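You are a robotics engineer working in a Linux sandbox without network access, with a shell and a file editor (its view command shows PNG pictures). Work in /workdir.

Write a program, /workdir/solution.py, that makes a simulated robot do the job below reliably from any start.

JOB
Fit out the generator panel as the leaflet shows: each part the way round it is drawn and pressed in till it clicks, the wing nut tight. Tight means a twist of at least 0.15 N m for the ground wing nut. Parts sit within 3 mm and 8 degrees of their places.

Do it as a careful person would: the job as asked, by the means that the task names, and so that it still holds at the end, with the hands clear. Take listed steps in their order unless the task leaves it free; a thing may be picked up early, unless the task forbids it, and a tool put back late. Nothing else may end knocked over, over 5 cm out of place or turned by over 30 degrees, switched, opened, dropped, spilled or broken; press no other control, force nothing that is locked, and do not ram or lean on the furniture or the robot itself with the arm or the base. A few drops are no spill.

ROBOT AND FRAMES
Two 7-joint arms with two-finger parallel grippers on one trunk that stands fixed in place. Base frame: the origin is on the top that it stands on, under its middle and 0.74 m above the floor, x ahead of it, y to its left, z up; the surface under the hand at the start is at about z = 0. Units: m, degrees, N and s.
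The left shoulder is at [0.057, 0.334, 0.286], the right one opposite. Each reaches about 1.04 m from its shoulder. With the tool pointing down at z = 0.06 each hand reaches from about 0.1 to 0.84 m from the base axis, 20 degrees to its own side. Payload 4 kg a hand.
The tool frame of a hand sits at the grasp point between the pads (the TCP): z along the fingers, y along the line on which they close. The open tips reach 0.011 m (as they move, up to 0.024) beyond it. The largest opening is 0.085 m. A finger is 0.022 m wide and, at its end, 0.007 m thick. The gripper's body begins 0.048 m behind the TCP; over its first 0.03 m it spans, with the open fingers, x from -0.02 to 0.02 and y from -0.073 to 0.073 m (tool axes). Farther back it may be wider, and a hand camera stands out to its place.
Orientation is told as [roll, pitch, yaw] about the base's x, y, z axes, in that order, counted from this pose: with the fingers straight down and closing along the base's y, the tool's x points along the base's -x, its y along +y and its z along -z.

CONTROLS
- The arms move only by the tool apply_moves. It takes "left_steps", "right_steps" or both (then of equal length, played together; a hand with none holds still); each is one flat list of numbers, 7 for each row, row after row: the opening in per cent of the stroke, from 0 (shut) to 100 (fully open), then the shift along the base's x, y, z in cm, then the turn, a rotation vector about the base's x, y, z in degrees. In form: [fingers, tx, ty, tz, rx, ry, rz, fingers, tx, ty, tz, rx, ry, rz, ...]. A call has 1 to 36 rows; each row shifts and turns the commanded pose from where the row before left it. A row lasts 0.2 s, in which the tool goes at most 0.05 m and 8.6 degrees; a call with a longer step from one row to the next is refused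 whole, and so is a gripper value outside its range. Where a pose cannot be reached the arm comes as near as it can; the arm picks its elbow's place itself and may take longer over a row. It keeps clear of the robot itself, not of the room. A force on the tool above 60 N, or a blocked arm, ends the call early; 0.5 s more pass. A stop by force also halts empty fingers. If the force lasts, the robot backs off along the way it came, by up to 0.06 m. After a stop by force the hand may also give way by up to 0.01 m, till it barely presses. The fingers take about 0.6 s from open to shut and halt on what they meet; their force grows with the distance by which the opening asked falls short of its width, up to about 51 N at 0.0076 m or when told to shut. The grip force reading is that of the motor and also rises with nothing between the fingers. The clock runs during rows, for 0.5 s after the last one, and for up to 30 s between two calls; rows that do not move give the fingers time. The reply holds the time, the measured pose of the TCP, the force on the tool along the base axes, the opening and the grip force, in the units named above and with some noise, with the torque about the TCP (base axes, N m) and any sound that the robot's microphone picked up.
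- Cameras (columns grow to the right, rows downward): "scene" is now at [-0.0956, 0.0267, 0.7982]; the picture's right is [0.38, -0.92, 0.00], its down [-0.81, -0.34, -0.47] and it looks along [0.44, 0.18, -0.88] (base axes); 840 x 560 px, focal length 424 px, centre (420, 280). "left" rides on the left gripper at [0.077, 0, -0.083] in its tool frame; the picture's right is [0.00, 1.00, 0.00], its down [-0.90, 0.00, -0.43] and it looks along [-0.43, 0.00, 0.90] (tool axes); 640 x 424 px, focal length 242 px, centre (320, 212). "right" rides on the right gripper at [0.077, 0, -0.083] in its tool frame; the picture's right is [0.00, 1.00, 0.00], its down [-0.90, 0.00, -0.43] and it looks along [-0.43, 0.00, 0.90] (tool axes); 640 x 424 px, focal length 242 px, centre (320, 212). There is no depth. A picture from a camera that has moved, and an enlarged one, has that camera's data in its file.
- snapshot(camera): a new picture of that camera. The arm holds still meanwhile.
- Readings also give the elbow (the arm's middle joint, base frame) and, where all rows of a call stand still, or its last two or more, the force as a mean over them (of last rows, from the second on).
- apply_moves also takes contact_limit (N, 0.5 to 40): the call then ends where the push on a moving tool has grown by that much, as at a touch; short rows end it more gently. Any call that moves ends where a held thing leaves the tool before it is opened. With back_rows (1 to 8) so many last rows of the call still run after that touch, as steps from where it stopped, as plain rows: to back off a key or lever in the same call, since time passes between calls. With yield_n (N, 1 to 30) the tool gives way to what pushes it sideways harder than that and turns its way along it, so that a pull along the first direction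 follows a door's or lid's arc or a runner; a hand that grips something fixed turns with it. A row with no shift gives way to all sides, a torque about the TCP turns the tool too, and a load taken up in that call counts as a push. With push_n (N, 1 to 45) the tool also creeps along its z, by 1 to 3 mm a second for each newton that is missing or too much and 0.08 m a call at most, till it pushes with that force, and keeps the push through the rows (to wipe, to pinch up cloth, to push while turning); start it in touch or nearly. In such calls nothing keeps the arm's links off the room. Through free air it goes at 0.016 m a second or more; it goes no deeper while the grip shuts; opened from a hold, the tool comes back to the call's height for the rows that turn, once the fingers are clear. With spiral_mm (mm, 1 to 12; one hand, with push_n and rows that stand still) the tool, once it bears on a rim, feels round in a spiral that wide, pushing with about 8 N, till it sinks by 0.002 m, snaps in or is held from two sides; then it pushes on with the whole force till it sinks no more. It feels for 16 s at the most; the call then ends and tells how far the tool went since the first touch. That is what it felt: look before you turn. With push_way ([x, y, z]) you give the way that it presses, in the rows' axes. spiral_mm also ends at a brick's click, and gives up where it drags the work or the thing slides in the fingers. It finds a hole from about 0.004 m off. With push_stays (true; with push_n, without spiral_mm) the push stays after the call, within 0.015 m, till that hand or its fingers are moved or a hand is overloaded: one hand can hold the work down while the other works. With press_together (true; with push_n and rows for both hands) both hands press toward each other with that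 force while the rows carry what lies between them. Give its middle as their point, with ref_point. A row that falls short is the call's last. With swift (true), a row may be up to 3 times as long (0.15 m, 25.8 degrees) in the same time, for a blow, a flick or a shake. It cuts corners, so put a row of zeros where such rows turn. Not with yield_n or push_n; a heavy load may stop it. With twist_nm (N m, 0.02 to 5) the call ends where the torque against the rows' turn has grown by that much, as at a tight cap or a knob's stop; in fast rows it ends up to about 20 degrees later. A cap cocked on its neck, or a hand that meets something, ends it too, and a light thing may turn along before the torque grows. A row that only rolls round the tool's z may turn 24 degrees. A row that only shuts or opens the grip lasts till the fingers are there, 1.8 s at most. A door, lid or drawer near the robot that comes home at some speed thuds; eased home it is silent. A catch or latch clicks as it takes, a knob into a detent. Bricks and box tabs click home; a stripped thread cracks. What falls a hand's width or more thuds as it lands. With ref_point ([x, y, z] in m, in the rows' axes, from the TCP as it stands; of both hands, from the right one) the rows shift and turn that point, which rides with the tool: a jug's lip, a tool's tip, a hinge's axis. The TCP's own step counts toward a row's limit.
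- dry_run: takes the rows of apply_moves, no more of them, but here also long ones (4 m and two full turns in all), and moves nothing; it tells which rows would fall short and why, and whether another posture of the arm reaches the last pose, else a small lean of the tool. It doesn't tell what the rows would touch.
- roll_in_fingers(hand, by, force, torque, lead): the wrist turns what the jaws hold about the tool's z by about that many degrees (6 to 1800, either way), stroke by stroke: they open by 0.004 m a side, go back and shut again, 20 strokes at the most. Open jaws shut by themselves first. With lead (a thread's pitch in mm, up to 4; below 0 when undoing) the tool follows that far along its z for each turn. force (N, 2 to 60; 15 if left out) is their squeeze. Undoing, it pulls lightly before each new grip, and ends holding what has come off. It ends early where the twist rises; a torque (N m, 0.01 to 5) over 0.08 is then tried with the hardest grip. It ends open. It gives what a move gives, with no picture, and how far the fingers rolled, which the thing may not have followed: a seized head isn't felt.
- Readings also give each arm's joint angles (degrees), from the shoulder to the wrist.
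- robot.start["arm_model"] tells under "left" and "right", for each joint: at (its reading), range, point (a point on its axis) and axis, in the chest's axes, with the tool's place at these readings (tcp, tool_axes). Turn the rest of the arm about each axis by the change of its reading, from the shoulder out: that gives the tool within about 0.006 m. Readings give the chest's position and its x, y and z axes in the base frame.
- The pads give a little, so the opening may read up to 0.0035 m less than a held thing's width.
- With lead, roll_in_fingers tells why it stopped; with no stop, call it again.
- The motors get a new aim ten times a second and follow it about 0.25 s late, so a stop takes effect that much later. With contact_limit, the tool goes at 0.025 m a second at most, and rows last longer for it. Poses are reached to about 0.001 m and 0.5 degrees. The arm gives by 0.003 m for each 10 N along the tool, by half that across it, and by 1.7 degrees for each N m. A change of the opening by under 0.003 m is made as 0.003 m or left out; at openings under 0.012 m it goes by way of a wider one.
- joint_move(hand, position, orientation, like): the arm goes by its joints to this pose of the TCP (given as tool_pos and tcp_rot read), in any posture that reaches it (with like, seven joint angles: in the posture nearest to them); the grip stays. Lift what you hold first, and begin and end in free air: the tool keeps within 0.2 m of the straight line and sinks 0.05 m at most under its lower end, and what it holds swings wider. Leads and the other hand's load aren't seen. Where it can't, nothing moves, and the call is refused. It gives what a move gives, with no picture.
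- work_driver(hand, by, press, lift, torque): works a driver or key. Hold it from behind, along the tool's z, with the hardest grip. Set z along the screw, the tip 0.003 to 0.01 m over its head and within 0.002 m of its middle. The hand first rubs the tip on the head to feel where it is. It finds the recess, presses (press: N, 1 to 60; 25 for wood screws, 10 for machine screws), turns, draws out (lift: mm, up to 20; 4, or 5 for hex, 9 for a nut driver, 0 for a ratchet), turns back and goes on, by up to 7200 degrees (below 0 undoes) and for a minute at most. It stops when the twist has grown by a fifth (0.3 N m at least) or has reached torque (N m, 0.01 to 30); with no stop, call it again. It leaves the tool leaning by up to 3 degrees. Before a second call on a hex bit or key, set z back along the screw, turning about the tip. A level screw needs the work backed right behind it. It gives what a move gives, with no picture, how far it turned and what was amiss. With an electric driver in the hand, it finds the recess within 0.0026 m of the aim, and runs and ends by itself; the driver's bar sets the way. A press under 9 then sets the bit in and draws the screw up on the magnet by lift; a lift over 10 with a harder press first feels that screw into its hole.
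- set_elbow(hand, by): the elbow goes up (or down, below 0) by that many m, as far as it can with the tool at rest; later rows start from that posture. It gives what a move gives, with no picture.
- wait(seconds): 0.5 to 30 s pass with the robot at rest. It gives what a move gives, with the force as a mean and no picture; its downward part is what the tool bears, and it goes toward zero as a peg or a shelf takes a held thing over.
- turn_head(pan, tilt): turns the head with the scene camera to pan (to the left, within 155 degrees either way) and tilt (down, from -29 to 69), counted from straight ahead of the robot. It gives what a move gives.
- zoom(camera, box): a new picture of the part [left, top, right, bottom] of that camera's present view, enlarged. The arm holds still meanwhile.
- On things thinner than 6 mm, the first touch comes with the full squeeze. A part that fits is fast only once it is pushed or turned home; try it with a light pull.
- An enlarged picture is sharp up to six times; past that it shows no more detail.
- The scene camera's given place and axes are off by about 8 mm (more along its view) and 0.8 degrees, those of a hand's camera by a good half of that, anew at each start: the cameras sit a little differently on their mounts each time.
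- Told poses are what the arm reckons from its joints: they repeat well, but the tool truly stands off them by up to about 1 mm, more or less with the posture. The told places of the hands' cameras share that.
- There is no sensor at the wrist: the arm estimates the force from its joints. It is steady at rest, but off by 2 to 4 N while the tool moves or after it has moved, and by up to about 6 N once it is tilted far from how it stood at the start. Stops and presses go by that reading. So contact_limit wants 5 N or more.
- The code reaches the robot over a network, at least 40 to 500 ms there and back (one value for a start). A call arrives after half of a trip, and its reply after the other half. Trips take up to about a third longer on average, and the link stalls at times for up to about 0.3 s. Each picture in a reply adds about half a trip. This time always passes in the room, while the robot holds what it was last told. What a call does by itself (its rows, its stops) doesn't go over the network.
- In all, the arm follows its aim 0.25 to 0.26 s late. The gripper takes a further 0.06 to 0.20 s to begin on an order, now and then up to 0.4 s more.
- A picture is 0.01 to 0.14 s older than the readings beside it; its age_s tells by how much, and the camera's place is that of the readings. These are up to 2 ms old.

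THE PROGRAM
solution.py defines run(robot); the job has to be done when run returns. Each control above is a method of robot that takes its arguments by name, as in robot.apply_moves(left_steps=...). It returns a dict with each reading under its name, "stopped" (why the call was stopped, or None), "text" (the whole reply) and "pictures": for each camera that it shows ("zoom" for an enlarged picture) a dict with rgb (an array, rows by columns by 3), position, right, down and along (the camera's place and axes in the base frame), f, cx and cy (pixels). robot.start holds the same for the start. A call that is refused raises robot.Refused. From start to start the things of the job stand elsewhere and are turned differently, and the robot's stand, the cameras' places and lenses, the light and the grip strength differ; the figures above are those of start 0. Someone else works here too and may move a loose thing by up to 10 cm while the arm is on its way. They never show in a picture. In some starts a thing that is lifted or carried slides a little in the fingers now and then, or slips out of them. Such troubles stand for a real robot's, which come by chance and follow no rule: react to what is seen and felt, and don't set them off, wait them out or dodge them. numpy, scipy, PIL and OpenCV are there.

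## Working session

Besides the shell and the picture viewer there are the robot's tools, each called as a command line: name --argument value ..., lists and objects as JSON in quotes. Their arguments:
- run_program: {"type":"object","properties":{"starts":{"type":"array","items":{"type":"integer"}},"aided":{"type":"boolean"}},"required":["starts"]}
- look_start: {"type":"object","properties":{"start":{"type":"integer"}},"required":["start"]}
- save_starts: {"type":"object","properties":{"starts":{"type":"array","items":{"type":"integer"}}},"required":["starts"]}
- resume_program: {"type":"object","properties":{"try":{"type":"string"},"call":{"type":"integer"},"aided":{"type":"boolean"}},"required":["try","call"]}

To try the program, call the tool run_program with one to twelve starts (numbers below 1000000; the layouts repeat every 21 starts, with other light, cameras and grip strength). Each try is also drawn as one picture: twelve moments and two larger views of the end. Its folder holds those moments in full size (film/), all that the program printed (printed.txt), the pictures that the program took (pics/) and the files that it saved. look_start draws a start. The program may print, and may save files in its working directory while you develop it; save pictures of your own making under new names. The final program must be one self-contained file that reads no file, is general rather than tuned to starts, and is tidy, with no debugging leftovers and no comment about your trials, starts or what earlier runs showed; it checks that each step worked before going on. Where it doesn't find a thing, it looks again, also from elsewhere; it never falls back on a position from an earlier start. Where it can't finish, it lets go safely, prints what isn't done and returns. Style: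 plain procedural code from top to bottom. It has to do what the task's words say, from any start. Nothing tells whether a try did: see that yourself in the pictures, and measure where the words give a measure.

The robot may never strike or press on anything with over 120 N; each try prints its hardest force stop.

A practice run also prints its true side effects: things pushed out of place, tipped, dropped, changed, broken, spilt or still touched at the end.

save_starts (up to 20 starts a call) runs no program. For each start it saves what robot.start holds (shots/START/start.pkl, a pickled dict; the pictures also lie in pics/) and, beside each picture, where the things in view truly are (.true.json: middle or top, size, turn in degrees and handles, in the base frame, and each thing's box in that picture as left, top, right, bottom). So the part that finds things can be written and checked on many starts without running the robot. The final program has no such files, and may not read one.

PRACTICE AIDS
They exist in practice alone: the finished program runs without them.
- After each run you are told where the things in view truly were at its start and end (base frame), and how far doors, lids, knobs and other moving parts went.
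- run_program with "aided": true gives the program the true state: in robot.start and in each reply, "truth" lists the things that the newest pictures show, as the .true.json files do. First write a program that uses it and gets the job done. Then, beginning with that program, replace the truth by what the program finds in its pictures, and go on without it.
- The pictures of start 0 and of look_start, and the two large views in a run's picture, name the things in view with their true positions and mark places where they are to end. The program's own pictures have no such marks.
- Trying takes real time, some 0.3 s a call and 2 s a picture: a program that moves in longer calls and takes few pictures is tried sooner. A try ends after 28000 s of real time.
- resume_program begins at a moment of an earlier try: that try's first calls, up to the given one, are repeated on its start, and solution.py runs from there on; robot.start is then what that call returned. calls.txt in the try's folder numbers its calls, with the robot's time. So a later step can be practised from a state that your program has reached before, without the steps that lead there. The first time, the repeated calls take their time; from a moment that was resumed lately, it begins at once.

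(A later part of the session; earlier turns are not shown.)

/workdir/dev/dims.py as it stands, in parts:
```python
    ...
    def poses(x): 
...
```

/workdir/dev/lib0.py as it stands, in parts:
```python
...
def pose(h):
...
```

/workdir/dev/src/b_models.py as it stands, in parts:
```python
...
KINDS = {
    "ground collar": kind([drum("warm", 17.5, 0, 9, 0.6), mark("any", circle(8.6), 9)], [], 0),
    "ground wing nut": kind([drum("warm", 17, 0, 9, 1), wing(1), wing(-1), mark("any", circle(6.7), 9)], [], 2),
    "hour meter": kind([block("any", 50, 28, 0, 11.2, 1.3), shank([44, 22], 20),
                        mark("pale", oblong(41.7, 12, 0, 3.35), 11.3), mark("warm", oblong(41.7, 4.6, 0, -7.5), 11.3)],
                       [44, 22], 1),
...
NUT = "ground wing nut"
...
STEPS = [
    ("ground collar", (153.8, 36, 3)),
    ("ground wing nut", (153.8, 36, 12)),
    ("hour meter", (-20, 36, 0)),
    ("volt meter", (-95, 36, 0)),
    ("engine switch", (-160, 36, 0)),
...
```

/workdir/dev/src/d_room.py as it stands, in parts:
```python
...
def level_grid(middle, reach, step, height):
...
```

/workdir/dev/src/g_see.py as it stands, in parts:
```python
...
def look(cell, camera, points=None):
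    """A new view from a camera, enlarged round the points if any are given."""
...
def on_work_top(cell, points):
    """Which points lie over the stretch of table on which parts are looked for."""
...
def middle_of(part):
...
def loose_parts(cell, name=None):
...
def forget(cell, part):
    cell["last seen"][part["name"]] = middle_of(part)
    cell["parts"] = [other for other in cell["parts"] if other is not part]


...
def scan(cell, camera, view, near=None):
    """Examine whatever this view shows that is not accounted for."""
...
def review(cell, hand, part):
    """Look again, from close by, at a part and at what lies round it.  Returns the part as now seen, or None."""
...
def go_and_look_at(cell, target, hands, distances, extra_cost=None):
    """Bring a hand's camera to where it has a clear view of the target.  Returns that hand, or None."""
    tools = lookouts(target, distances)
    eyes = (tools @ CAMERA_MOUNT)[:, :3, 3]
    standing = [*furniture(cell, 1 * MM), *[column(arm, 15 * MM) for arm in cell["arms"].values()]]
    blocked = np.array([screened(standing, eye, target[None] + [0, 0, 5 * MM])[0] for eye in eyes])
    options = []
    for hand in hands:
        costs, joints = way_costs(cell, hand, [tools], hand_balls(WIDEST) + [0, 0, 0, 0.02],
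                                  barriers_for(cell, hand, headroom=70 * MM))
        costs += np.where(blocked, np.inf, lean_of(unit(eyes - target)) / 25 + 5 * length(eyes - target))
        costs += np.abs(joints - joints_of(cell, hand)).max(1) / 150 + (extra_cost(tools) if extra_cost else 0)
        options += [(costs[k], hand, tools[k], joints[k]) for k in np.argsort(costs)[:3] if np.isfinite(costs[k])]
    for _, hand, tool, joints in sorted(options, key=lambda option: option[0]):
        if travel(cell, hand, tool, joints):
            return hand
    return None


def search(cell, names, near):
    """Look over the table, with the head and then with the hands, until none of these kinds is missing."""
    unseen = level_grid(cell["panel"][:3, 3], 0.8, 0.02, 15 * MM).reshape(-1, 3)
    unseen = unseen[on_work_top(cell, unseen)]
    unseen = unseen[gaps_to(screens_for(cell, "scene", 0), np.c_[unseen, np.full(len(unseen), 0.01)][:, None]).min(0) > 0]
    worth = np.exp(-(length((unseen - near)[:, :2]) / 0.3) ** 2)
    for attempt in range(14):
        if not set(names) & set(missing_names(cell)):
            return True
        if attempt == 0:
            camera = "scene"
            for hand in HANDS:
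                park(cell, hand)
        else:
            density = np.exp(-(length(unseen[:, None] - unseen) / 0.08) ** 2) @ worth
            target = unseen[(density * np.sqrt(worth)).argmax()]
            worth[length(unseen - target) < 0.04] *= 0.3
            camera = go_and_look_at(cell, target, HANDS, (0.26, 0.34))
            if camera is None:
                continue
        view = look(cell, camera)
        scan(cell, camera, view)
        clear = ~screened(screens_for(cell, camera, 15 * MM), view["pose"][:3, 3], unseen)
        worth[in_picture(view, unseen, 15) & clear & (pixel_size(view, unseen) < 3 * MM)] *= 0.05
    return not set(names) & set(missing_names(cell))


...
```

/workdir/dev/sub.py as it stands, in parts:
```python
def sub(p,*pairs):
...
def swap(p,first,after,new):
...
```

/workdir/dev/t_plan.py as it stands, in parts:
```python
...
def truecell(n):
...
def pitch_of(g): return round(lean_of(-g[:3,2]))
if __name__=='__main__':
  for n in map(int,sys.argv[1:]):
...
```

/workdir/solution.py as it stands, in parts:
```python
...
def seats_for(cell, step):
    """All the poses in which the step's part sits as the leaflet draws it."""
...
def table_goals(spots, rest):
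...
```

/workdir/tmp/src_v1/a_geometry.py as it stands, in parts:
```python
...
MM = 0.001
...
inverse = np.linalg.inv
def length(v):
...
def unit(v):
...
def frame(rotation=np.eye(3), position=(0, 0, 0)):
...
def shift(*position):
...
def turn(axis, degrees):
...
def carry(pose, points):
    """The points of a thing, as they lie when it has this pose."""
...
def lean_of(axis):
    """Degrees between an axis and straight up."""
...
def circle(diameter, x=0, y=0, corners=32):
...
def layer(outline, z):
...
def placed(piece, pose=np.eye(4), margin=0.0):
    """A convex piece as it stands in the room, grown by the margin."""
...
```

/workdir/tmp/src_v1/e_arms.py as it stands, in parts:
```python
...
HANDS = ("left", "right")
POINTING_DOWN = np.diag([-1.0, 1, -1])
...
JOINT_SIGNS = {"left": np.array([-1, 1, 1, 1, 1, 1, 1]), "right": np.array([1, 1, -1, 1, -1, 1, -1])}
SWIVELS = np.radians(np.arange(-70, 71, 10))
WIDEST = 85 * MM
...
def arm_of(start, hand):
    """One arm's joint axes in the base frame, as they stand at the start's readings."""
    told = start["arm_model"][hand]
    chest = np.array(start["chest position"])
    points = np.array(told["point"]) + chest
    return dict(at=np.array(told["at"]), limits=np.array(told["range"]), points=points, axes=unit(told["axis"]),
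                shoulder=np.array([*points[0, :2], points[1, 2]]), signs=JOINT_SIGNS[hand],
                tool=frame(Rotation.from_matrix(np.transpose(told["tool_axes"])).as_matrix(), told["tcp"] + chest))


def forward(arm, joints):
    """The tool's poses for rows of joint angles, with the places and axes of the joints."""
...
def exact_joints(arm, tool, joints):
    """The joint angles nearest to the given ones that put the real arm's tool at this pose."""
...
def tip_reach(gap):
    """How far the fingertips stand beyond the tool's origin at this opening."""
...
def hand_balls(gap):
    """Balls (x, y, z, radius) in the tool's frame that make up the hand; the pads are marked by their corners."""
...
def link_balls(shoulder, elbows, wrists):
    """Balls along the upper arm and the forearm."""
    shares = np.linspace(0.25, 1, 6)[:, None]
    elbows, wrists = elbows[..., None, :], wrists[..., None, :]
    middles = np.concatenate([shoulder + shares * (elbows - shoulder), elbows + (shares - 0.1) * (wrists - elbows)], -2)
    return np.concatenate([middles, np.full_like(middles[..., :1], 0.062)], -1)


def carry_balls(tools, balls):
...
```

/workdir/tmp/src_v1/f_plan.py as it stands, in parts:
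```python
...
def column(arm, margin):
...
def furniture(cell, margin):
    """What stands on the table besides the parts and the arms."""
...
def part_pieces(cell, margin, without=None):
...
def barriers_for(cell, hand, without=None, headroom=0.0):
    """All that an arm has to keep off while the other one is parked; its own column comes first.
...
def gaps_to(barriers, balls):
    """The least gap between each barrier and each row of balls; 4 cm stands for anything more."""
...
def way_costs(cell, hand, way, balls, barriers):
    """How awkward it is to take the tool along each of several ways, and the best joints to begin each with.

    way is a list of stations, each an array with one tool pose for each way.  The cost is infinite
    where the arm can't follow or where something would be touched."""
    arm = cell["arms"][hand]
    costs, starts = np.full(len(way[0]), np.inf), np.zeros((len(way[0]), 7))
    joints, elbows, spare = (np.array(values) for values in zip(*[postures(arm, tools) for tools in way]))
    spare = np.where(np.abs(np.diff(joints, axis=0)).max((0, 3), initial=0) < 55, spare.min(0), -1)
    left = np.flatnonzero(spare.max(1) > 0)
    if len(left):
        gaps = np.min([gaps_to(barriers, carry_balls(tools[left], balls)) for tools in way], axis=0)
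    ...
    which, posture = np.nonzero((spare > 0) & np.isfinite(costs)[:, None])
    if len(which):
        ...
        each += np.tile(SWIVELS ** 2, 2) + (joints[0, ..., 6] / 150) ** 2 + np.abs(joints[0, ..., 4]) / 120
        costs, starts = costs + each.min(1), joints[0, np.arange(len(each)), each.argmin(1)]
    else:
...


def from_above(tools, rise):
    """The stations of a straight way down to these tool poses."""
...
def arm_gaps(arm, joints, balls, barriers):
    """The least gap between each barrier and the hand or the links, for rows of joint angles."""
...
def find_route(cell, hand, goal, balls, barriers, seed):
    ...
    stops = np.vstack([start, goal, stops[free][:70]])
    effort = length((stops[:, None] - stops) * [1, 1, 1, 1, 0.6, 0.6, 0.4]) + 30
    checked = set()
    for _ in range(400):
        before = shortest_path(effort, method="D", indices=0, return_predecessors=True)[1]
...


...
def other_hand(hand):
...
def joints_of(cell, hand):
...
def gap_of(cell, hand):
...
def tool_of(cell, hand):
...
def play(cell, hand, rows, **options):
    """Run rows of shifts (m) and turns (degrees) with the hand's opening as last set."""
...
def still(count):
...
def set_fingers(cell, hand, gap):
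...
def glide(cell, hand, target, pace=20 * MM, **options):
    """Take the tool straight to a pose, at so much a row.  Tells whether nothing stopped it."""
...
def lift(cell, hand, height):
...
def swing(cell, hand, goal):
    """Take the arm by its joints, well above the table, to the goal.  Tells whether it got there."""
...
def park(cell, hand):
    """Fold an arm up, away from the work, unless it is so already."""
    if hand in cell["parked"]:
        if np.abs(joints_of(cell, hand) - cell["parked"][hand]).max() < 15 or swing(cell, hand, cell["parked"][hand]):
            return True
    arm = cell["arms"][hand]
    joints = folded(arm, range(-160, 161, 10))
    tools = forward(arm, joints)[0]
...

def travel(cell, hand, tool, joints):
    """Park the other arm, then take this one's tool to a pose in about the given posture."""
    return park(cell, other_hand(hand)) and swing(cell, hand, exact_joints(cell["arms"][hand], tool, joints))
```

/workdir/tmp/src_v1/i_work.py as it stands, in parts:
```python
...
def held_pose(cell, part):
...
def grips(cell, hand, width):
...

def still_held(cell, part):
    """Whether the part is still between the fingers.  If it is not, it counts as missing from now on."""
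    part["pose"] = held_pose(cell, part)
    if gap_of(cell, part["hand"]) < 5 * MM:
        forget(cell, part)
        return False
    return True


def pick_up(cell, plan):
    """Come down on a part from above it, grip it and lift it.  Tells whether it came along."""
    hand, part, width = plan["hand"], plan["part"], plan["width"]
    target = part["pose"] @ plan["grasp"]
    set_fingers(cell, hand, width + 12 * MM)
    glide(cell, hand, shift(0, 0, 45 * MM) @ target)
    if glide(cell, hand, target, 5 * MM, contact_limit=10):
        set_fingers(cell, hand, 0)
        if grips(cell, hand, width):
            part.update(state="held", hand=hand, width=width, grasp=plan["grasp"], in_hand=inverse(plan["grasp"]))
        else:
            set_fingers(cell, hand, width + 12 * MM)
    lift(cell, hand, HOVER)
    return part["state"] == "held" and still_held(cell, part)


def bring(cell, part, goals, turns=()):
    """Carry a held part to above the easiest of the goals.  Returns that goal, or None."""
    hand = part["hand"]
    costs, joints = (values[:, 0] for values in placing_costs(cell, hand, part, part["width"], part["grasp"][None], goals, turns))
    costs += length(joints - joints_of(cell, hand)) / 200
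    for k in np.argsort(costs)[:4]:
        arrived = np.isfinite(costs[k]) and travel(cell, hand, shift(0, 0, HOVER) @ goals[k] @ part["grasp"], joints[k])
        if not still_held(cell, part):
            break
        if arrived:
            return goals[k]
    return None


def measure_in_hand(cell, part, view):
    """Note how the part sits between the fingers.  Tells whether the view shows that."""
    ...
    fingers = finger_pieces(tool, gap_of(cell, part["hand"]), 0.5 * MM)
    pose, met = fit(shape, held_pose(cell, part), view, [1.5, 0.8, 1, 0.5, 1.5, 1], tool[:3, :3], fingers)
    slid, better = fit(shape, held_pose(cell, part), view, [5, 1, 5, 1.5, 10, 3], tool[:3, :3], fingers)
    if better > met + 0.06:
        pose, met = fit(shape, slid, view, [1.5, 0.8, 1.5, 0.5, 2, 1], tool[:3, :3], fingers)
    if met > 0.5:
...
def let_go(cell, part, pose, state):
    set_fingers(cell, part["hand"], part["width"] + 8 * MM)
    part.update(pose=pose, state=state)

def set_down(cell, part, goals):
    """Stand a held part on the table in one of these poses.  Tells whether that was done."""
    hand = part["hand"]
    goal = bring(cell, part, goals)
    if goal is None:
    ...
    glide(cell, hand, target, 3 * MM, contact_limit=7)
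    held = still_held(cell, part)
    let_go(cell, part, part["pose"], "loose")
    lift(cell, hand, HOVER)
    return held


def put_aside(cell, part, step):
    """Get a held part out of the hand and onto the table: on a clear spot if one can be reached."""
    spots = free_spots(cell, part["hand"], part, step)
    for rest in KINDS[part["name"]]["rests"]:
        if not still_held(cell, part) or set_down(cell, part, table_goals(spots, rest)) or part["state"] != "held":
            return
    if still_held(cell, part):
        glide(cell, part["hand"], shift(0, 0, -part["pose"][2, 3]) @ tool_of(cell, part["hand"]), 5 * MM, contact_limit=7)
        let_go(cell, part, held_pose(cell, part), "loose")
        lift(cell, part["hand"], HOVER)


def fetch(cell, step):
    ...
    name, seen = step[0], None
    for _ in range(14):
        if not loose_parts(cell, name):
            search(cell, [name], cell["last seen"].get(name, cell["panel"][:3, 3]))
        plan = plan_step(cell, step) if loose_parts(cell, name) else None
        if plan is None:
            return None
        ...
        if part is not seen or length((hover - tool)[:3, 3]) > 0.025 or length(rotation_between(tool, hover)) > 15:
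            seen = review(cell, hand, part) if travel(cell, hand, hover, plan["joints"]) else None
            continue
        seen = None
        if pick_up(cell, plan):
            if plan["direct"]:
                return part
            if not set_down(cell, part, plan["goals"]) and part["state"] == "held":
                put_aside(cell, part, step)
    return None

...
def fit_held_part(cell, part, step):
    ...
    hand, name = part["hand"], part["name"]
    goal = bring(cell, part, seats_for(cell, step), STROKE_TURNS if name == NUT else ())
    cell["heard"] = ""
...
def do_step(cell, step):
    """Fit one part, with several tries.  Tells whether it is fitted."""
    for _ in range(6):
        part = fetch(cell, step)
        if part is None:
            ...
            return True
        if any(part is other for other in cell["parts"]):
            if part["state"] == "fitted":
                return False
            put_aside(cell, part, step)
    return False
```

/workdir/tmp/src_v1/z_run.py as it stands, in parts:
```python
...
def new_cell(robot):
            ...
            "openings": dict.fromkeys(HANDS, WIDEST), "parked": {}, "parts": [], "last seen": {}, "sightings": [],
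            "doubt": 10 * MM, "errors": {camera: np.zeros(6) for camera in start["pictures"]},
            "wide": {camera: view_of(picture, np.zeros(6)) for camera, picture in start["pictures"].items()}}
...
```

```bash
cd /workdir/dev; cat > src/h_grasp.py <<'E'


# ---------------------------------------------------------------- choosing how to take a part
# A part gets to its seat by one errand or several.  Each errand ends at a stage: a set of poses in
# which the part may be left, with what it would cost to go on from each.

HOVER = 70 * MM
SLACK = 9 * MM
STEEPEST = 62
PAD_HALF_WIDTH = 11 * MM
STROKE_TURNS = (50, 100, 150, 200)
NO_PLAN = dict(cost=np.inf)


def floor_under(pose, name):
    """The level plane on which a part rests in this pose, in the part's own frame."""
    return pose[2] - [0, 0, 0, carry(pose, KINDS[name]["corners"])[:, 2].min()]


def grasps_for(name, floors, steepest):
    """Ways to hold a part by its flange with the fingertips clear of two planes, one at each end of the errand.

    Yields, for each width across the pads, the tool's poses in the part's frame and their costs."""
    shape = KINDS[name]
    groups = [(shape["width"][1], (0, 180)), (shape["width"][0], (90, 270))]
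    if name == NUT:
        groups = groups[:1]
    elif len(shape["pieces"][0]["corners"]) > 32:
        groups = [(shape["width"][0], range(0, 360, 30))]
    centre = np.array([0, 0, shape["height"] / 2, 1])
    clearance = (2.5 if name == NUT else 1.5) * MM
    for width, bearings in groups:
        grasps, costs = [], []
        for bearing, pitch in itertools.product(bearings, range(-180, 180, 12)):
            axes = (turn(Z, bearing) @ frame(POINTING_DOWN) @ turn(Y, pitch))[:3, :3]
            sideways, closing, downward = (np.array(floors)[:, :3] @ axes).T
            leans = np.degrees(np.arccos(np.clip(-downward, -1, 1)))
            if (leans > steepest).any() or np.abs(closing).max() > 0.25:
                continue
            asides = np.array([0, -2.5, 2.5, -5, 5])[:, None] * MM
            room = floors @ centre + asides * sideways - clearance - np.abs(sideways) * PAD_HALF_WIDTH
            depths = np.minimum(((room - np.abs(closing) * (width / 2 + 7 * MM)) / -downward).min(1), 6 * MM)
            best = (np.minimum(depths, 3 * MM) - 0.2 * np.abs(asides[:, 0])).argmax()
            if depths[best] > -1.7 * MM:
                grasps.append(frame(axes, centre[:3] + axes @ [asides[best, 0], 0, depths[best] - tip_reach(width)]))
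                costs.append(leans @ [0.02, 0.06] + 300 * max(3 * MM - depths[best], 0))
        if grasps:
            yield width, np.array(grasps), np.array(costs)


def seat_stage(cell, step):
    """All the poses in which the step's part sits as the leaflet draws it."""
    name, seat = step
    count = 12 if name == NUT else KINDS[name]["alike"] or 12
    goals = [cell["panel"] @ shift(*np.multiply(seat, MM)) @ turn(Z, 360 * k / count) for k in range(count)]
    steepest, turns = (1, STROKE_TURNS) if name == NUT else (25, ())
    return dict(goals=np.array(goals), onward=np.zeros(count), floor=[0, 0, 1, 0], steepest=steepest, turns=turns, last=True)


def table_stage(spots, name, rest):
    """The poses in which a part may rest, this side up, on these spots of the table."""
    goals = np.array([shift(*spot) @ turn(Z, yaw) @ rest for spot in spots for yaw in range(0, 360, 30)])
    return dict(goals=goals, onward=np.zeros(len(goals)), floor=floor_under(rest, name), steepest=STEEPEST, turns=(), last=False)


def grasp_costs(cell, hand, part, poses, width, grasps, turns=()):
    """The costs and first joints of coming down on the part in each pose with each grasp, and then turning it."""
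    tools = (poses[:, None] @ grasps).reshape(-1, 4, 4)
    way = from_above(tools, HOVER) + [tools @ turn(Z, angle) for angle in turns]
    costs, joints = way_costs(cell, hand, way, hand_balls(width + SLACK), barriers_for(cell, hand, part))
    return costs.reshape(len(poses), -1), joints.reshape(len(poses), -1, 7)


def errands_of(cell, hand, part, starts, stage):
    """For each pose that a part may start from, the easiest way for a hand to take it to a stage."""
    plans = [NO_PLAN] * len(starts)
    floors = [floor_under(starts[0], part["name"]), stage["floor"]]
    for width, grasps, costs in grasps_for(part["name"], floors, [STEEPEST, stage["steepest"]]):
        taking, joints = grasp_costs(cell, hand, part, starts, width, grasps)
        costs = costs + taking + length(joints - joints_of(cell, hand)) / 120
        able = np.isfinite(costs).any(0)
        if able.any():
            placing = grasp_costs(cell, hand, part, stage["goals"], width, grasps[able], stage["turns"])[0]
            costs[:, able] += (placing + stage["onward"][:, None]).min(0)
        for k, best in enumerate(costs.argmin(1)):
            if costs[k, best] < plans[k]["cost"]:
                plans[k] = dict(cost=costs[k, best], hand=hand, part=part, width=width, grasp=grasps[best],
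                                joints=joints[k, best], stage=stage)
    return plans


def easiest(plans):
    return min(plans, key=lambda plan: plan["cost"], default=NO_PLAN)


def errands(cell, part, starts, stages):
    """For each pose that a part may start from, the easiest errand by either hand to any of the stages."""
    options = [errands_of(cell, hand, part, starts, stage) for hand in HANDS for stage in stages]
    return [easiest(plans) for plans in zip(*options)]


def reach_costs(cell, hand, points, leans):
    """How awkward it is for a hand to come down on each of these points, turned as suits it best."""
    rotations = np.array([turn(Z, yaw) @ frame(POINTING_DOWN) @ turn(Y, lean) for yaw in range(0, 360, 90) for lean in leans])
    tools = np.array([shift(*point) @ rotations @ shift(0, 0, -0.03) for point in points]).reshape(-1, 4, 4)
    costs = way_costs(cell, hand, from_above(tools, HOVER)[::3], hand_balls(0.05), barriers_for(cell, hand))[0]
    return costs.reshape(len(points), -1).min(1)


def standing_things(cell, without=None):
    return [*furniture(cell, 1 * MM), *part_pieces(cell, 0, without), *[column(arm, 0) for arm in cell["arms"].values()]]


def free_spots(cell, hands, part, step):
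    """A few clear places on the table that these hands reach, and from which the step's seat is handy."""
    spots = level_grid(cell["panel"][:3, 3], 0.6, 0.04, 0).reshape(-1, 3)
    spots = spots[on_work_top(cell, spots) & (carry(inverse(cell["panel"]), spots)[:, 1] > -0.27)]
    room = gaps_to(standing_things(cell), np.c_[spots + 0.02 * Z, np.full(len(spots), 0.04)][:, None]).min(0)
    spots, room = spots[room > 0.02], room[room > 0.02]
    seat = carry(cell["panel"], np.multiply(step[1], MM)) + 0.02 * Z
    reach = {hand: reach_costs(cell, hand, spots + 0.02 * Z, [0]) for hand in HANDS}
    onward = np.min([reach[hand] + reach_costs(cell, hand, [seat], [0, -24, 24]) for hand in HANDS], axis=0)
    chosen = []
    for hand in hands:
        costs = reach[hand] + onward + 2 * length(spots - middle_of(part)) + 2 * length(spots - seat) - 50 * room
        for _ in range(3):
            for spot in chosen:
                costs[length(spots - spot) < 0.09] = np.inf
            chosen.append(spots[costs.argmin()])
    return chosen


def plan_push(cell, part, stages):
    """The easiest way to push a part that can't be gripped where it lies to where it can."""
    corners, middle = carry(part["pose"], KINDS[part["name"]]["corners"]), middle_of(part)
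    pushes = np.vstack([layer(circle(2 * distance, corners=12), 0) for distance in (0.035, 0.08)])
    swept = corners + np.linspace(0, 1, 5)[:, None, None, None] * pushes[:, None]
    room = gaps_to(standing_things(cell, part), np.concatenate([swept, 0 * swept[..., :1]], -1))
    clear = (room >= np.minimum(room[:, :1], 2 * MM)).all((0, 1)) & on_work_top(cell, middle + pushes)
    onward = errands(cell, part, np.array([shift(*push) @ part["pose"] for push in pushes]), stages)
    body, plans = [placed(KINDS[part["name"]]["hull"], part["pose"], 2 * MM)], []
    for push, after in zip(pushes[clear], np.array(onward)[clear]):
        behind = middle - unit(push) * (((middle - corners) @ unit(push)).max() + 22 * MM)
        heading = np.degrees(np.arctan2(push[1], push[0]))
        tools = np.array([shift(*behind[:2], 3 * MM + 16 * MM * np.sin(np.radians(lean)))
                          @ turn(turn(Z, bearing)[:3, 0], lean) @ turn(Z, heading + yaw) @ frame(POINTING_DOWN)
                          @ shift(0, 0, -tip_reach(SLACK))
                          for lean in (0, 15, 30, 45) for bearing in range(0, 360, 45) for yaw in (90, 180, 270)])
        way = from_above(tools, HOVER)
        beside = np.min([gaps_to(body, carry_balls(station, hand_balls(SLACK)))[0] for station in way], axis=0) > 0
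        way += [shift(*share * push) @ tools for share in (0.4, 0.8, 1.2)]
        for hand in HANDS:
            costs, joints = way_costs(cell, hand, way, hand_balls(SLACK), barriers_for(cell, hand, part))
            costs += np.where(beside, after["cost"] + 6 + lean_of(-tools[:, :3, 2]) / 15, np.inf)
            costs += length(joints - joints_of(cell, hand)) / 120
            best = costs.argmin()
            plans.append(dict(cost=costs[best], hand=hand, part=part, width=0, grasp=inverse(part["pose"]) @ tools[best],
                              joints=joints[best], push=push))
    return easiest(plans)


def plan_by_stages(cell, part, step):
    """The easiest errand that takes a part to a better place or pose for the step."""
    stages, spots = [seat_stage(cell, step)], free_spots(cell, HANDS, part, step)
    for rest in KINDS[part["name"]]["rests"][:-1]:
        stage = table_stage(spots, part["name"], rest)
        onward = np.array([plan["cost"] + 6 for plan in errands(cell, part, stage["goals"], stages)])
        stages.append(dict(stage, onward=onward))
        plan, = errands(cell, part, part["pose"][None], stages[-1:])
        if np.isfinite(plan["cost"]):
            return plan
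    return plan_push(cell, part, stages)


def plan_step(cell, step):
    """The easiest errand that furthers a step, or None: a part straight to its seat if that goes well.

    A round part whose turn matters has to stand before it is fitted, as its turn doesn't show otherwise."""
    parts = loose_parts(cell, step[0])
    best = easiest([errands(cell, part, part["pose"][None], [seat_stage(cell, step)])[0] for part in parts
                    if step[0] != "round outlet" or lean_of(part["pose"][:3, 2]) < 10])
    if best["cost"] > 16:
        best = easiest([best, *[plan_by_stages(cell, part, step) for part in parts]])
    return best if np.isfinite(best["cost"]) else None
E
python3 - <<'E'
from sub import *
sub('src/e_arms.py','SWIVELS = np.radians(np.arange(-70, 71, 10))','SWIVELS = np.radians(np.arange(-84, 85, 12))',
 '''    return dict(at=np.array(told["at"]), limits=np.array(told["range"]), points=points, axes=unit(told["axis"]),
''','''    limits = np.array(told["range"], float)
    limits[4] = -120, 120  # so that the wrist is never turned right over
    return dict(at=np.array(told["at"]), limits=limits, points=points, axes=unit(told["axis"]),
''','np.full_like(middles[..., :1], 0.062)','np.full_like(middles[..., :1], 0.06)')
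sub('src/f_plan.py','''        costs, starts = costs + each.min(1)''','''        each += sum(8 * np.exp(-(length(joints[0] - failed) / 30) ** 2) for failed in cell["failed"][hand])
        costs, starts = costs + each.min(1)''',
'''    effort = length((stops[:, None] - stops) * [1, 1, 1, 1, 0.6, 0.6, 0.4]) + 30
''','''    effort = length((stops[:, None] - stops) * [1, 1, 1, 1, 0.6, 0.6, 0.4]) + 30
    effort[0, 1] += 1000 * seed  # a second try is to go another way
''',
'''    if hand in cell["parked"]:
        if np.abs(joints_of(cell, hand) - cell["parked"][hand]).max() < 15 or swing(cell, hand, cell["parked"][hand]):
            return True
    arm = cell["arms"][hand]
''','''    arm = cell["arms"][hand]
    if hand in cell["parked"]:
        places = forward(arm, np.array([cell["parked"][hand], joints_of(cell, hand)]))[1]
        if length(places[0] - places[1]).max() < 0.05 or swing(cell, hand, cell["parked"][hand]):
            return True
''',
'''    return park(cell, other_hand(hand)) and swing(cell, hand, exact_joints(cell["arms"][hand], tool, joints))
''','''    if park(cell, other_hand(hand)) and swing(cell, hand, exact_joints(cell["arms"][hand], tool, joints)):
        return True
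    cell["failed"][hand].append(joints)
    return False
''')
sub('src/z_run.py','''"doubt": 10 * MM, ''','''"failed": {hand: [] for hand in HANDS}, "doubt": 10 * MM,
            ''')
sub('src/g_see.py','''    worth = np.exp(-(length((unseen - near)[:, :2]) / 0.3) ** 2)
''','''    worth = np.exp(-(length((unseen - near)[:, :2]) / 0.3) ** 2)
    for hand in HANDS:
        if length(tool_of(cell, hand)[:3, 3] - near) < 0.13:
            scan(cell, hand, look(cell, hand), near)
''')
swap('src/i_work.py','def still_held','def measure_in_hand','''def still_held(cell, part):
    """Whether the part is still between the fingers.  If it is not, it counts as missing from now on."""
    if part["state"] == "held":
        part["pose"] = held_pose(cell, part)
        if not grips(cell, part["hand"], part["width"]):
            play(cell, part["hand"], still(4))
        if gap_of(cell, part["hand"]) < 3 * MM:
            part["state"] = "lost"
            forget(cell, part)
    return part["state"] == "held"


def come_down(cell, plan):
    """Lower the open fingers from above a part to the planned pose.  Tells whether they met nothing on the way."""
    hand, target = plan["hand"], plan["part"]["pose"] @ plan["grasp"]
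    set_fingers(cell, hand, plan["width"] + SLACK)
    glide(cell, hand, shift(0, 0, 45 * MM) @ target)
    return glide(cell, hand, target, 5 * MM, contact_limit=10)


def pick_up(cell, plan):
    """Come down on a part, grip it and lift it.  Tells whether it came along."""
    hand, part, width = plan["hand"], plan["part"], plan["width"]
    if come_down(cell, plan):
        set_fingers(cell, hand, 0)
        if grips(cell, hand, width):
            part.update(state="held", hand=hand, width=width, grasp=plan["grasp"], in_hand=inverse(plan["grasp"]))
        else:
            set_fingers(cell, hand, width + SLACK)
    if part["state"] != "held":
        cell["failed"][hand].append(plan["joints"])
    above = shift(0, 0, HOVER) @ part["pose"] @ plan["grasp"]
    if not glide(cell, hand, above):
        glide(cell, hand, above)
    return still_held(cell, part)


def push_along(cell, plan):
    """Come down beside a part and push it along the table."""
    hand, part, way = plan["hand"], plan["part"], unit(plan["push"])
    if come_down(cell, plan):
        start = tool_of(cell, hand)
        glide(cell, hand, shift(*plan["push"] + 8 * MM * way) @ start, 4 * MM, contact_limit=10)
        glide(cell, hand, shift(*-8 * MM * way) @ tool_of(cell, hand))
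        part["pose"] = shift(*(tool_of(cell, hand) - start)[:2, 3], 0) @ part["pose"]
    cell["failed"][hand].append(plan["joints"])
    lift(cell, hand, HOVER)


def bring(cell, part, stage):
    """Carry a held part to above the easiest of a stage's goals.  Returns that goal, or None."""
    hand = part["hand"]
    for _ in range(4):
        costs, joints = (values[:, 0] for values in
                         grasp_costs(cell, hand, part, stage["goals"], part["width"], part["grasp"][None], stage["turns"]))
        costs += stage["onward"] + length(joints - joints_of(cell, hand)) / 200
        goal, joints = stage["goals"][costs.argmin()], joints[costs.argmin()]
        if np.isinf(costs.min()):
            break
        arrived = travel(cell, hand, shift(0, 0, HOVER) @ goal @ part["grasp"], joints)
        if not still_held(cell, part):
            break
        if arrived:
            return goal
    return None


''')
sub('src/i_work.py','[1.5, 0.8, 1, 0.5, 1.5, 1]','[1.5, 0.8, 1, 0, 1.5, 1]','[5, 1, 5, 1.5, 10, 3]','[5, 1, 5, 0, 10, 3]','met + 0.06','met + 0.1','[1.5, 0.8, 1.5, 0.5, 2, 1]','[1.5, 0.8, 1.5, 0, 2, 1]',
 'part["width"] + 8 * MM)','part["width"] + SLACK)',
 '''def set_down(cell, part, goals):
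    """Stand a held part on the table in one of these poses.  Tells whether that was done."""''','''def set_down(cell, part, stage):
    """Stand a held part on the table in one of a stage's poses.  Tells whether that was done."""''',
 'goal = bring(cell, part, goals)','goal = bring(cell, part, stage)',
 '''    held = still_held(cell, part)
    let_go(cell, part, part["pose"], "loose")
    lift(cell, hand, HOVER)
    return held
''','''    if still_held(cell, part):
        let_go(cell, part, part["pose"], "loose")
    lift(cell, hand, HOVER)
    return part["state"] == "loose"
''',
 '''    spots = free_spots(cell, part["hand"], part, step)
    for rest in KINDS[part["name"]]["rests"]:
        if not still_held(cell, part) or set_down(cell, part, table_goals(spots, rest)) or part["state"] != "held":
            return
''','''    spots = free_spots(cell, [part["hand"]], part, step)
    for rest in KINDS[part["name"]]["rests"]:
        if still_held(cell, part):
            set_down(cell, part, table_stage(spots, part["name"], rest))
''',
 '''        plan = plan_step(cell, step) if loose_parts(cell, name) else None
''','''        plan = plan_step(cell, step)
''',
 '''            seen = review(cell, hand, part) if travel(cell, hand, hover, plan["joints"]) else None
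            continue
        seen = None
        if pick_up(cell, plan):
            if plan["direct"]:
                return part
            if not set_down(cell, part, plan["goals"]) and part["state"] == "held":
                put_aside(cell, part, step)
''','''            set_fingers(cell, hand, plan["width"] + SLACK)
            seen = review(cell, hand, part) if travel(cell, hand, hover, plan["joints"]) else None
            continue
        seen = None
        if "push" in plan:
            push_along(cell, plan)
        elif pick_up(cell, plan):
            if plan["stage"]["last"]:
                return part
            if not set_down(cell, part, plan["stage"]) and part["state"] == "held":
                put_aside(cell, part, step)
''','for _ in range(14):','for _ in range(20):',
 'goal = bring(cell, part, seats_for(cell, step), STROKE_TURNS if name == NUT else ())','goal = bring(cell, part, seat_stage(cell, step))',
 '''    """Fit one part, with several tries.  Tells whether it is fitted."""
''','''    """Fit one part, with several tries.  Tells whether it is fitted."""
    cell["failed"] = {hand: [] for hand in HANDS}
''',
 '''        if any(part is other for other in cell["parts"]):
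            if part["state"] == "fitted":
                return False
            put_aside(cell, part, step)
''','''        if part["state"] == "fitted":
            return False
        if part["state"] == "held":
            put_aside(cell, part, step)
''',
 '''        if gap_of(cell, part["hand"]) < 3 * MM:
            part["state"] = "lost"
''','''        if gap_of(cell, part["hand"]) < 3 * MM:
''')
sub('src/g_see.py','''    cell["last seen"][part["name"]] = middle_of(part)
''','''    part["state"] = "gone"
    cell["last seen"][part["name"]] = middle_of(part)
''','''    standing = [*furniture(cell, 1 * MM), *[column(arm, 15 * MM) for arm in cell["arms"].values()]]''','''    standing = [*furniture(cell, 1 * MM), *[column(arm, 15 * MM) for arm in cell["arms"].values()]]''')
swap('t_plan.py',"if __name__=='__main__':",None,'''def dry(cell,label=''):
    t0=time.time()
    s=f'{label} park {[park(cell,h) for h in HANDS]} {[int(q[0]) for q in cell["parked"].values()]}:'
    for step in STEPS:
        if not loose_parts(cell,step[0]): s+=' -';continue
        s+=' '+step[0].split()[-2 if 'meter' in step[0] or 'outlet' in step[0] else -1][:4]+'='
        cell["failed"] = {hand: [] for hand in HANDS}
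        for k in range(6):
            plan=plan_step(cell,step)
            if plan is None:
                s+='NONE!!'
                for p in loose_parts(cell,step[0]): s+=str((carry(inverse(cell['panel']),middle_of(p))[:2]*1000).round().astype(int))
                break
            part=plan['part'];hand=plan['hand']
            cell['readings'][hand+'_finger_gap']=plan['width']+SLACK
            ok=travel(cell,hand,shift(0,0,HOVER)@part['pose']@plan['grasp'],plan['joints'])
            s+='%s%d/%d'%(hand[0],plan['cost'],pitch_of(plan['grasp']))
            if not ok: s+='NOROUTE!!';continue
            if 'push' in plan:
                s+='PUSH%s>'%(plan['push'][:2]*1000).round().astype(int);part['pose']=shift(*plan['push'])@part['pose'];continue
            part.update(state="held", hand=hand, width=plan['width'], grasp=plan["grasp"], in_hand=inverse(plan["grasp"]))
            cell['readings'][hand+'_finger_gap']=plan['width']
            g=bring(cell,part,plan['stage']);last=plan['stage']['last']
            s+='%s%s'%('NOBRING!!' if g is None else '','' if last else '>')
            part.update(pose=plan['stage']['goals'][0] if g is None else g,state='fitted' if last else 'loose')
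            if last: break
    print(s,'sim',round(cell['robot'].t),'cpu',round(time.time()-t0),flush=True)
if __name__=='__main__':
  for n in map(int,sys.argv[1:]): dry(truecell(n),n)
''')
E
(timeout 570 python3 t_plan.py 0 1 2 3 4 5 6 7 8 9 10 > ../tmp/pa.txt 2>&1 &) ; timeout 570 python3 t_plan.py 15 19 20 16 11 12 13 14 17 18 > ../tmp/pb.txt 2>&1; cat ../tmp/pa.txt ../tmp/pb.txt
```

```text
0 park [True, True] [-150, -20]: coll=l20/36>r3/0 nut=r3/0 hour=l3/12 volt=l3/0 swit=l9/24 ligh=l3/0 ligh=l15/36>r2/0 squa=l6/12 squa=l6/24 brea=l12/24 brea=r19/96>r9/24 roun=r2/0 port=r2/0 cap=r3/12 sim 185 cpu 25
1 park [True, True] [20, -60]: coll=r5/0 nut=l3/0 hour=l2/0 volt=l2/0 swit=l15/60>r2/0 ligh=r3/12 ligh=l3/0 squa=l2/0 squa=l3/0 brea=l8/24 brea=r9/24 roun=l5/24 port=r15/48>r2/0 cap=l3/0 sim 168 cpu 16
2 park [True, True] [20, -60]: coll=l4/0 nut=l18/24>l3/0 hour=r2/0 volt=r3/0 swit=r17/48>l2/0 ligh=l2/0 ligh=l2/0 squa=l2/0 squa=r2/0 brea=l9/24 brea=r14/48>l2/0 roun=r2/0 port=r1/0 cap=l4/0 sim 169 cpu 17
3 park [True, True] [-130, -30]: coll=l4/0 nut=l3/0 hour=l3/0 volt=l4/0 swit=l20/96>l10/24 ligh=r5/24 - squa=l5/12 squa=l5/12 brea=r9/24 brea=l16/48>r2/0 roun=r2/0 port=l3/0 cap=l2/0 sim 183 cpu 10
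4 park [True, True] [20, -60]: coll=l3/0 nut=r16/12>l4/0 hour=l2/0 volt=r4/0 swit=l14/48>l2/0 ligh=r2/0 ligh=l3/0 squa=l1/0 squa=r3/0NOROUTE!!r4/0NOROUTE!!r4/0NOROUTE!!r4/0 brea=r15/48>l2/0 brea=r24/120>l9/24 roun=r2/0 port=r2/0 cap=r3/12 sim 196 cpu 28
5 park [True, True] [-140, 40]: coll=r3/0 nut=r18/24>r4/0 hour=r4/12 volt=l4/12 swit=l15/48>l3/0 ligh=l3/0 ligh=l3/0 squa=l2/0 squa=l3/0 brea=l17/48NOROUTE!!l17/36NOROUTE!!l18/36NOBRING!!>l4/0NOROUTE!!l4/0NOROUTE!!l4/0NOROUTE!! brea=l4/12NOROUTE!!l5/0NOROUTE!!l5/12NOROUTE!!l5/12NOROUTE!!l5/12NOROUTE!!l5/0NOROUTE!! roun=r2/0 port=r2/0 cap=r3/12 sim 133 cpu 67
6 park [True, True] [-130, 20]: coll=r3/0 nut=l6/0 hour=r2/0 volt=l3/0 swit=r18/84>l9/24 ligh=r3/0 ligh=r2/0 squa=l3/0 squa=r5/12 brea=l11/24 brea=l17/60>r2/0 roun=r3/12 port=r4/12 cap=r3/0 sim 216 cpu 24
7 park [True, True] [-140, -20]: coll=r4/12 nut=r4/0 hour=r3/12 volt=l4/12 - ligh=r4/12 ligh=l3/0 squa=l4/12 squa=l6/24 brea=l14/60>r2/0 brea=r15/48>r2/0 roun=r3/0 port=r3/12 cap=r2/0 sim 139 cpu 11
8 park [True, True] [-140, -20]: coll=r3/0 nut=r3/0 hour=l3/0 volt=l3/0 swit=r22/60>l4/0 - ligh=r5/24 squa=r6/12 squa=r7/12 brea=r19/84>l9/24NOROUTE!!l10/24NOROUTE!!l10/24NOROUTE!!r10/24 brea=r17/84>r8/24NOROUTE!!r9/24NOROUTE!!r12/24NOROUTE!!l12/24 roun=r1/0 port=l3/0NOROUTE!!l4/0NOROUTE!!l4/0NOROUTE!!l4/0 cap=l2/0 sim 220 cpu 51
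9 park [True, True] [-60, 20]: coll=r3/0 nut=r17/24>r3/0 hour=l3/0 volt=l14/48>l2/0 swit=r9/24 ligh=r4/0 ligh=r5/24 squa=r3/0 squa=l7/24 brea=r19/84>r9/24 brea=r22/120NOROUTE!!r23/108NOROUTE!!l23/108>r8/24 roun=l4/12 port=r2/0 cap=l3/0 sim 214 cpu 46
15 park [True, True] [-160, -20]: coll=r4/0 nut=r3/0 hour=l4/0 volt=l4/0 swit=l9/24 ligh=l3/12 - squa=l4/12 squa=l6/12 brea=l20/84>r10/24 brea=r31/109PUSH[-21 -77]>r20/96>r9/24NOROUTE!!r10/24NOROUTE!!l13/24NOROUTE!!l12/24 roun=r2/0 port=r3/0 cap=r1/0 sim 167 cpu 36
19 park [True, True] [-60, 20]: coll=r3/0 nut=l4/0 hour=l2/0 volt=l3/12 swit=l20/84>r11/24 ligh=l5/24 ligh=l2/0 squa=l13/36>l2/0 squa=l17/60>l3/0 brea=r10/24 brea=r16/60>l2/0 roun=l2/0 port=l3/12 cap=r2/0 sim 177 cpu 21
20 park [True, True] [20, -60]: coll=l4/0 nut=l30/30PUSH[ 25 -25]>l17/12>l3/0 hour=l3/0 volt=l3/0 swit=r16/60>r2/0 ligh=r2/0 ligh=r3/12 squa=l2/0 squa=l2/0 brea=r9/24 brea=l20/84>r9/24 roun=r2/0 port=r2/12 cap=l6/24 sim 174 cpu 22
16 park [True, True] [-140, -110]: coll=r4/0NOROUTE!!r4/0NOROUTE!!r4/0NOROUTE!!l5/0 nut=r5/0NOROUTE!!r6/0NOROUTE!!r7/0NOROUTE!!r8/0NOROUTE!!r9/0NOROUTE!!r9/0NOROUTE!! hour=l3/0 volt=l2/0 swit=l7/24 ligh=l2/0 ligh=l4/12 squa=l3/0 squa=l5/0 brea=l10/24NOROUTE!!l14/24NOROUTE!!l16/48>l3/0 brea=l19/84>l10/24NOROUTE!!l11/24NOROUTE!!l12/24 roun=r3/0NOROUTE!!r3/0NOROUTE!!r4/0NOROUTE!!r4/0NOROUTE!!r4/0NOROUTE!!r4/0NOROUTE!! port=r3/0NOROUTE!!r4/0NOROUTE!!r4/0NOROUTE!!r4/0NOROUTE!!r4/0NOROUTE!!r5/0NOROUTE!! cap=r2/0NOROUTE!!r3/0NOROUTE!!r3/0NOROUTE!!r3/0NOROUTE!!r4/0NOROUTE!!r4/0NOROUTE!! sim 147 cpu 95
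11 park [True, True] [-130, -20]: - nut=l4/0 hour=l4/0 volt=l6/24 swit=l17/84>l9/24 ligh=l3/12 ligh=l3/12 squa=l6/24 squa=r7/12 brea=r17/48>r2/0 brea=r21/108>r8/24NOROUTE!!r9/24NOROUTE!!r12/24NOROUTE!!l13/24NOROUTE!!l12/24 roun=l5/12 port=l2/0 cap=l2/0 sim 162 cpu 35
12 park [True, True] [-140, -20]: coll=r3/0 nut=r4/0 hour=l4/0 volt=l5/0 swit=l9/24 ligh=l3/0 ligh=l2/0 squa=l5/12 squa=r3/0 brea=r12/24NOROUTE!!r13/24NOBRING!! brea=r16/60NOROUTE!!r17/60NOROUTE!!r18/60NOROUTE!!r19/60NOROUTE!!r20/60>r3/0 roun=r3/12 port=l3/0 cap=l2/0 sim 171 cpu 42
13 park [True, True] [-140, -20]: coll=l4/0 nut=l4/0 hour=l3/0 volt=l4/0 swit=l18/60>l4/0 ligh=l3/0 ligh=l2/0 squa=l7/24 - brea=l15/60>r2/0 brea=l16/60>r2/0 roun=r2/0 port=r6/24 cap=r3/12 sim 167 cpu 15
14 park [True, True] [-140, -20]: coll=r3/0 nut=l5/0 hour=l4/0 volt=r5/12 swit=l9/24 ligh=l4/12 ligh=l2/0 squa=r4/12 squa=l6/12 brea=l10/24 brea=l17/84>l7/24 roun=l3/12 port=l2/0 cap=l2/0 sim 173 cpu 11
17 park [True, True] [20, -60]: coll=l4/0 nut=l16/24>l3/0 hour=l2/0 volt=l3/12 swit=l10/24 ligh=l2/0 ligh=r3/0 squa=l2/0 squa=l3/0 brea=l14/60>l2/0 brea=l20/84>l8/24 roun=r2/0 port=l3/0 cap=l5/24 sim 160 cpu 19
18 park [True, True] [-160, -20]: coll=r3/0 nut=r3/0 hour=l3/12 volt=l4/0 swit=l20/60>l4/0 ligh=l6/24 ligh=l3/0 squa=l4/12 squa=l6/12 brea=r11/24NOROUTE!!r12/24 brea=r15/60>r2/0 roun=r4/0 port=r2/0 cap=r2/0 sim 158 cpu 15
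```

```bash
cd /workdir/dev; cat > t_route.py <<'E'
import t_plan
from t_plan import *
G=sys.modules['fake'].__dict__
_fr=G['find_route'];cnt=[0]
def fr(cell,hand,goal,balls,barriers,seed):
    r=_fr(cell,hand,goal,balls,barriers,seed)
    if r is None and seed==0 and cnt[0]<int(os.environ.get('K',2)):
        cnt[0]+=1
        arm=cell['arms'][hand];st=joints_of(cell,hand)
        g=arm_gaps(arm,np.array([st,goal]),balls,barriers);T=forward(arm,np.array([st,goal]))[0]
        print('  ',hand,'start',st.round(),T[0,:3,3].round(2),'gap',g[:,0].argmin(),(g[:,0].min()*1000).round(),'| goal',goal.round(),T[1,:3,3].round(2),'gap',g[:,1].argmin(),(g[:,1].min()*1000).round(),'other',joints_of(cell,other_hand(hand)).round(),'panel',cell['panel'][:2,3].round(2),round(np.degrees(np.arctan2(cell['panel'][1,0],cell['panel'][0,0]))))
        pickle.dump((cell,hand,goal,balls,barriers),open(f'/workdir/tmp/nr_{N}_{cnt[0]}.pkl','wb'))
    return r
G['find_route']=fr
for N in map(int,sys.argv[1:]): cnt[0]=0;dry(truecell(N),N)
E
(timeout 500 python3 t_route.py 4 5 8 9 18 > ../tmp/pa.txt 2>&1 &) ; timeout 500 python3 t_route.py 16 11 12 15 > ../tmp/pb.txt 2>&1; sleep 5; grep -v park ../tmp/pa.txt ../tmp/pb.txt -h; ls ../tmp/nr_*
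```

```text
   left start [ -1.  19. -37.  85.  11.  80. 143.] [0.44 0.15 0.32] gap 0 40.0 | goal [160.   0.   0.  80.   0. 100.   0.] [-0.23  0.23  0.45] gap 0 40.0 other [ -4.  20. -40.  92.  14.  72. 142.] panel [ 0.5 -0. ] 0
   right start [-60.   0.  -0.  80.  -0. 100.  -0.] [ 0.22 -0.6   0.45] gap 0 40.0 | goal [76. 49. -0. 66.  0. 65. 17.] [0.2  0.26 0.12] gap 9 -2.0 other [ 20.   0.   0.  80.   0. 100.   0.] panel [ 0.5 -0. ] 0
   right start [ 48.  20.   2.  76.  -1.  84. 134.] [0.38 0.   0.34] gap 0 40.0 | goal [-110.    0.   -0.   80.   -0.  100.   -0.] [-0.04 -0.62  0.45] gap 0 40.0 other [-140.    0.    0.   80.    0.  100.    0.] panel [0.35 0.22] -135
   right start [ 48.  20.   2.  76.  -1.  84. 134.] [0.38 0.   0.34] gap 0 40.0 | goal [-140.    0.   -0.   80.   -0.  100.   -0.] [-0.18 -0.53  0.45] gap 0 40.0 other [-140.    0.    0.   80.    0.  100.    0.] panel [0.35 0.22] -135
   left start [-140.    0.    0.   80.    0.  100.    0.] [-0.18  0.53  0.45] gap 0 40.0 | goal [ 52.  49.  16. 114.  -4. -36. -13.] [ 0.59 -0.07  0.09] gap 10 7.0 other [-20.   0.  -0.  80.  -0. 100.  -0.] panel [0.29 0.2 ] -90
   left start [-140.    0.    0.   80.    0.  100.    0.] [-0.18  0.53  0.45] gap 0 40.0 | goal [ 20.  53. -31. 113. -29. -46.  37.] [ 0.59 -0.07  0.09] gap 10 7.0 other [-20.   0.  -0.  80.  -0. 100.  -0.] panel [0.29 0.2 ] -90
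   right start [ 16.  25. -26.  82.  11.  76. 138.] [ 0.45 -0.08  0.28] gap 0 40.0 | goal [160.   0.  -0.  80.  -0. 100.  -0.] [-0.23 -0.23  0.45] gap 0 40.0 other [-60.   0.   0.  80.   0. 100.   0.] panel [0.4 0. ] -180
   right start [ 30.  54. -14.  58.  -4.  87. -40.] [0.44 0.04 0.14] gap 0 40.0 | goal [136.  57.  29.  76.   4.  82.  44.] [-0.06  0.09  0.1 ] gap 17 10.0 other [-60.   0.   0.  80.   0. 100.   0.] panel [0.4 0. ] -180
   right start [-20.   0.  -0.  80.  -0. 100.  -0.] [ 0.35 -0.43  0.45] gap 0 40.0 | goal [ 141.   65.   54.   97.   14.   33. -103.] [0.13 0.22 0.09] gap 1 6.0 other [-160.    0.    0.   80.    0.  100.    0.] panel [0.3 0.3] -90
   right start [ 28.  13. -14.  83.   3.  84. 137.] [ 0.37 -0.07  0.36] gap 0 40.0 | goal [-110.    0.   -0.   80.   -0.  100.   -0.] [-0.04 -0.62  0.45] gap 0 40.0 other [-140.    0.    0.   80.    0.  100.    0.] panel [0.35 0.22] -135
   right start [-110.    0.   -0.   80.   -0.  100.   -0.] [-0.04 -0.62  0.45] gap 0 40.0 | goal [ 52.  35.  -0. 100.   0.  45.  87.] [0.34 0.04 0.1 ] gap 2 27.0 other [-140.    0.    0.   80.    0.  100.    0.] panel [0.35 0.22] -135
   right start [ 74.  43.   0.  92. -33.  58. -53.] [0.05 0.16 0.1 ] gap 2 27.0 | goal [ 135.   61.   28.   79.   26.   72. -130.] [0.02 0.16 0.09] gap 2 28.0 other [-130.    0.    0.   80.    0.  100.    0.] panel [0.24 0.2 ] -90
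   right start [ 74.  43.   0.  92. -33.  58. -53.] [0.05 0.16 0.1 ] gap 2 27.0 | goal [ 151.   74.   64.   80.   -9.   69. -103.] [0.02 0.16 0.09] gap 2 28.0 other [-130.    0.    0.   80.    0.  100.    0.] panel [0.24 0.2 ] -90
   right start [ 72.  55.  -0.  49.   0.  75. 108.] [0.26 0.29 0.14] gap 6 29.0 | goal [ 128.   76.   63.   69.  -10.   82. -108.] [0.16 0.15 0.09] gap 17 9.0 other [-140.    0.    0.   80.    0.  100.    0.] panel [0.29 0.2 ] -90
   right start [ 72.  55.  -0.  49.   0.  75. 108.] [0.26 0.29 0.14] gap 6 29.0 | goal [  90.   66.  -26.   67.   57.  103. -154.] [0.16 0.15 0.09] gap 6 11.0 other [-140.    0.    0.   80.    0.  100.    0.] panel [0.29 0.2 ] -90
   right start [ 81.  42.   0.  90. -20.  53. -68.] [0.05 0.18 0.1 ] gap 1 27.0 | goal [ 139.   65.   40.   77.   15.   70. -120.] [0.03 0.18 0.09] gap 2 28.0 other [-160.    0.    0.   80.    0.  100.    0.] panel [0.3 0.3] -90
   right start [ 81.  42.   0.  90. -20.  53. -68.] [0.05 0.18 0.1 ] gap 1 27.0 | goal [151.  81.  74.  77. -20.  71. -93.] [0.03 0.18 0.09] gap 2 28.0 other [-160.    0.    0.   80.    0.  100.    0.] panel [0.3 0.3] -90
../tmp/nr_11_1.pkl
../tmp/nr_11_2.pkl
../tmp/nr_12_1.pkl
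../tmp/nr_12_2.pkl
../tmp/nr_15_1.pkl
../tmp/nr_15_2.pkl
../tmp/nr_16_1.pkl
../tmp/nr_16_2.pkl
../tmp/nr_18_1.pkl
../tmp/nr_4_1.pkl
../tmp/nr_4_2.pkl
../tmp/nr_5_1.pkl
../tmp/nr_5_2.pkl
../tmp/nr_8_1.pkl
../tmp/nr_8_2.pkl
../tmp/nr_9_1.pkl
../tmp/nr_9_2.pkl
```

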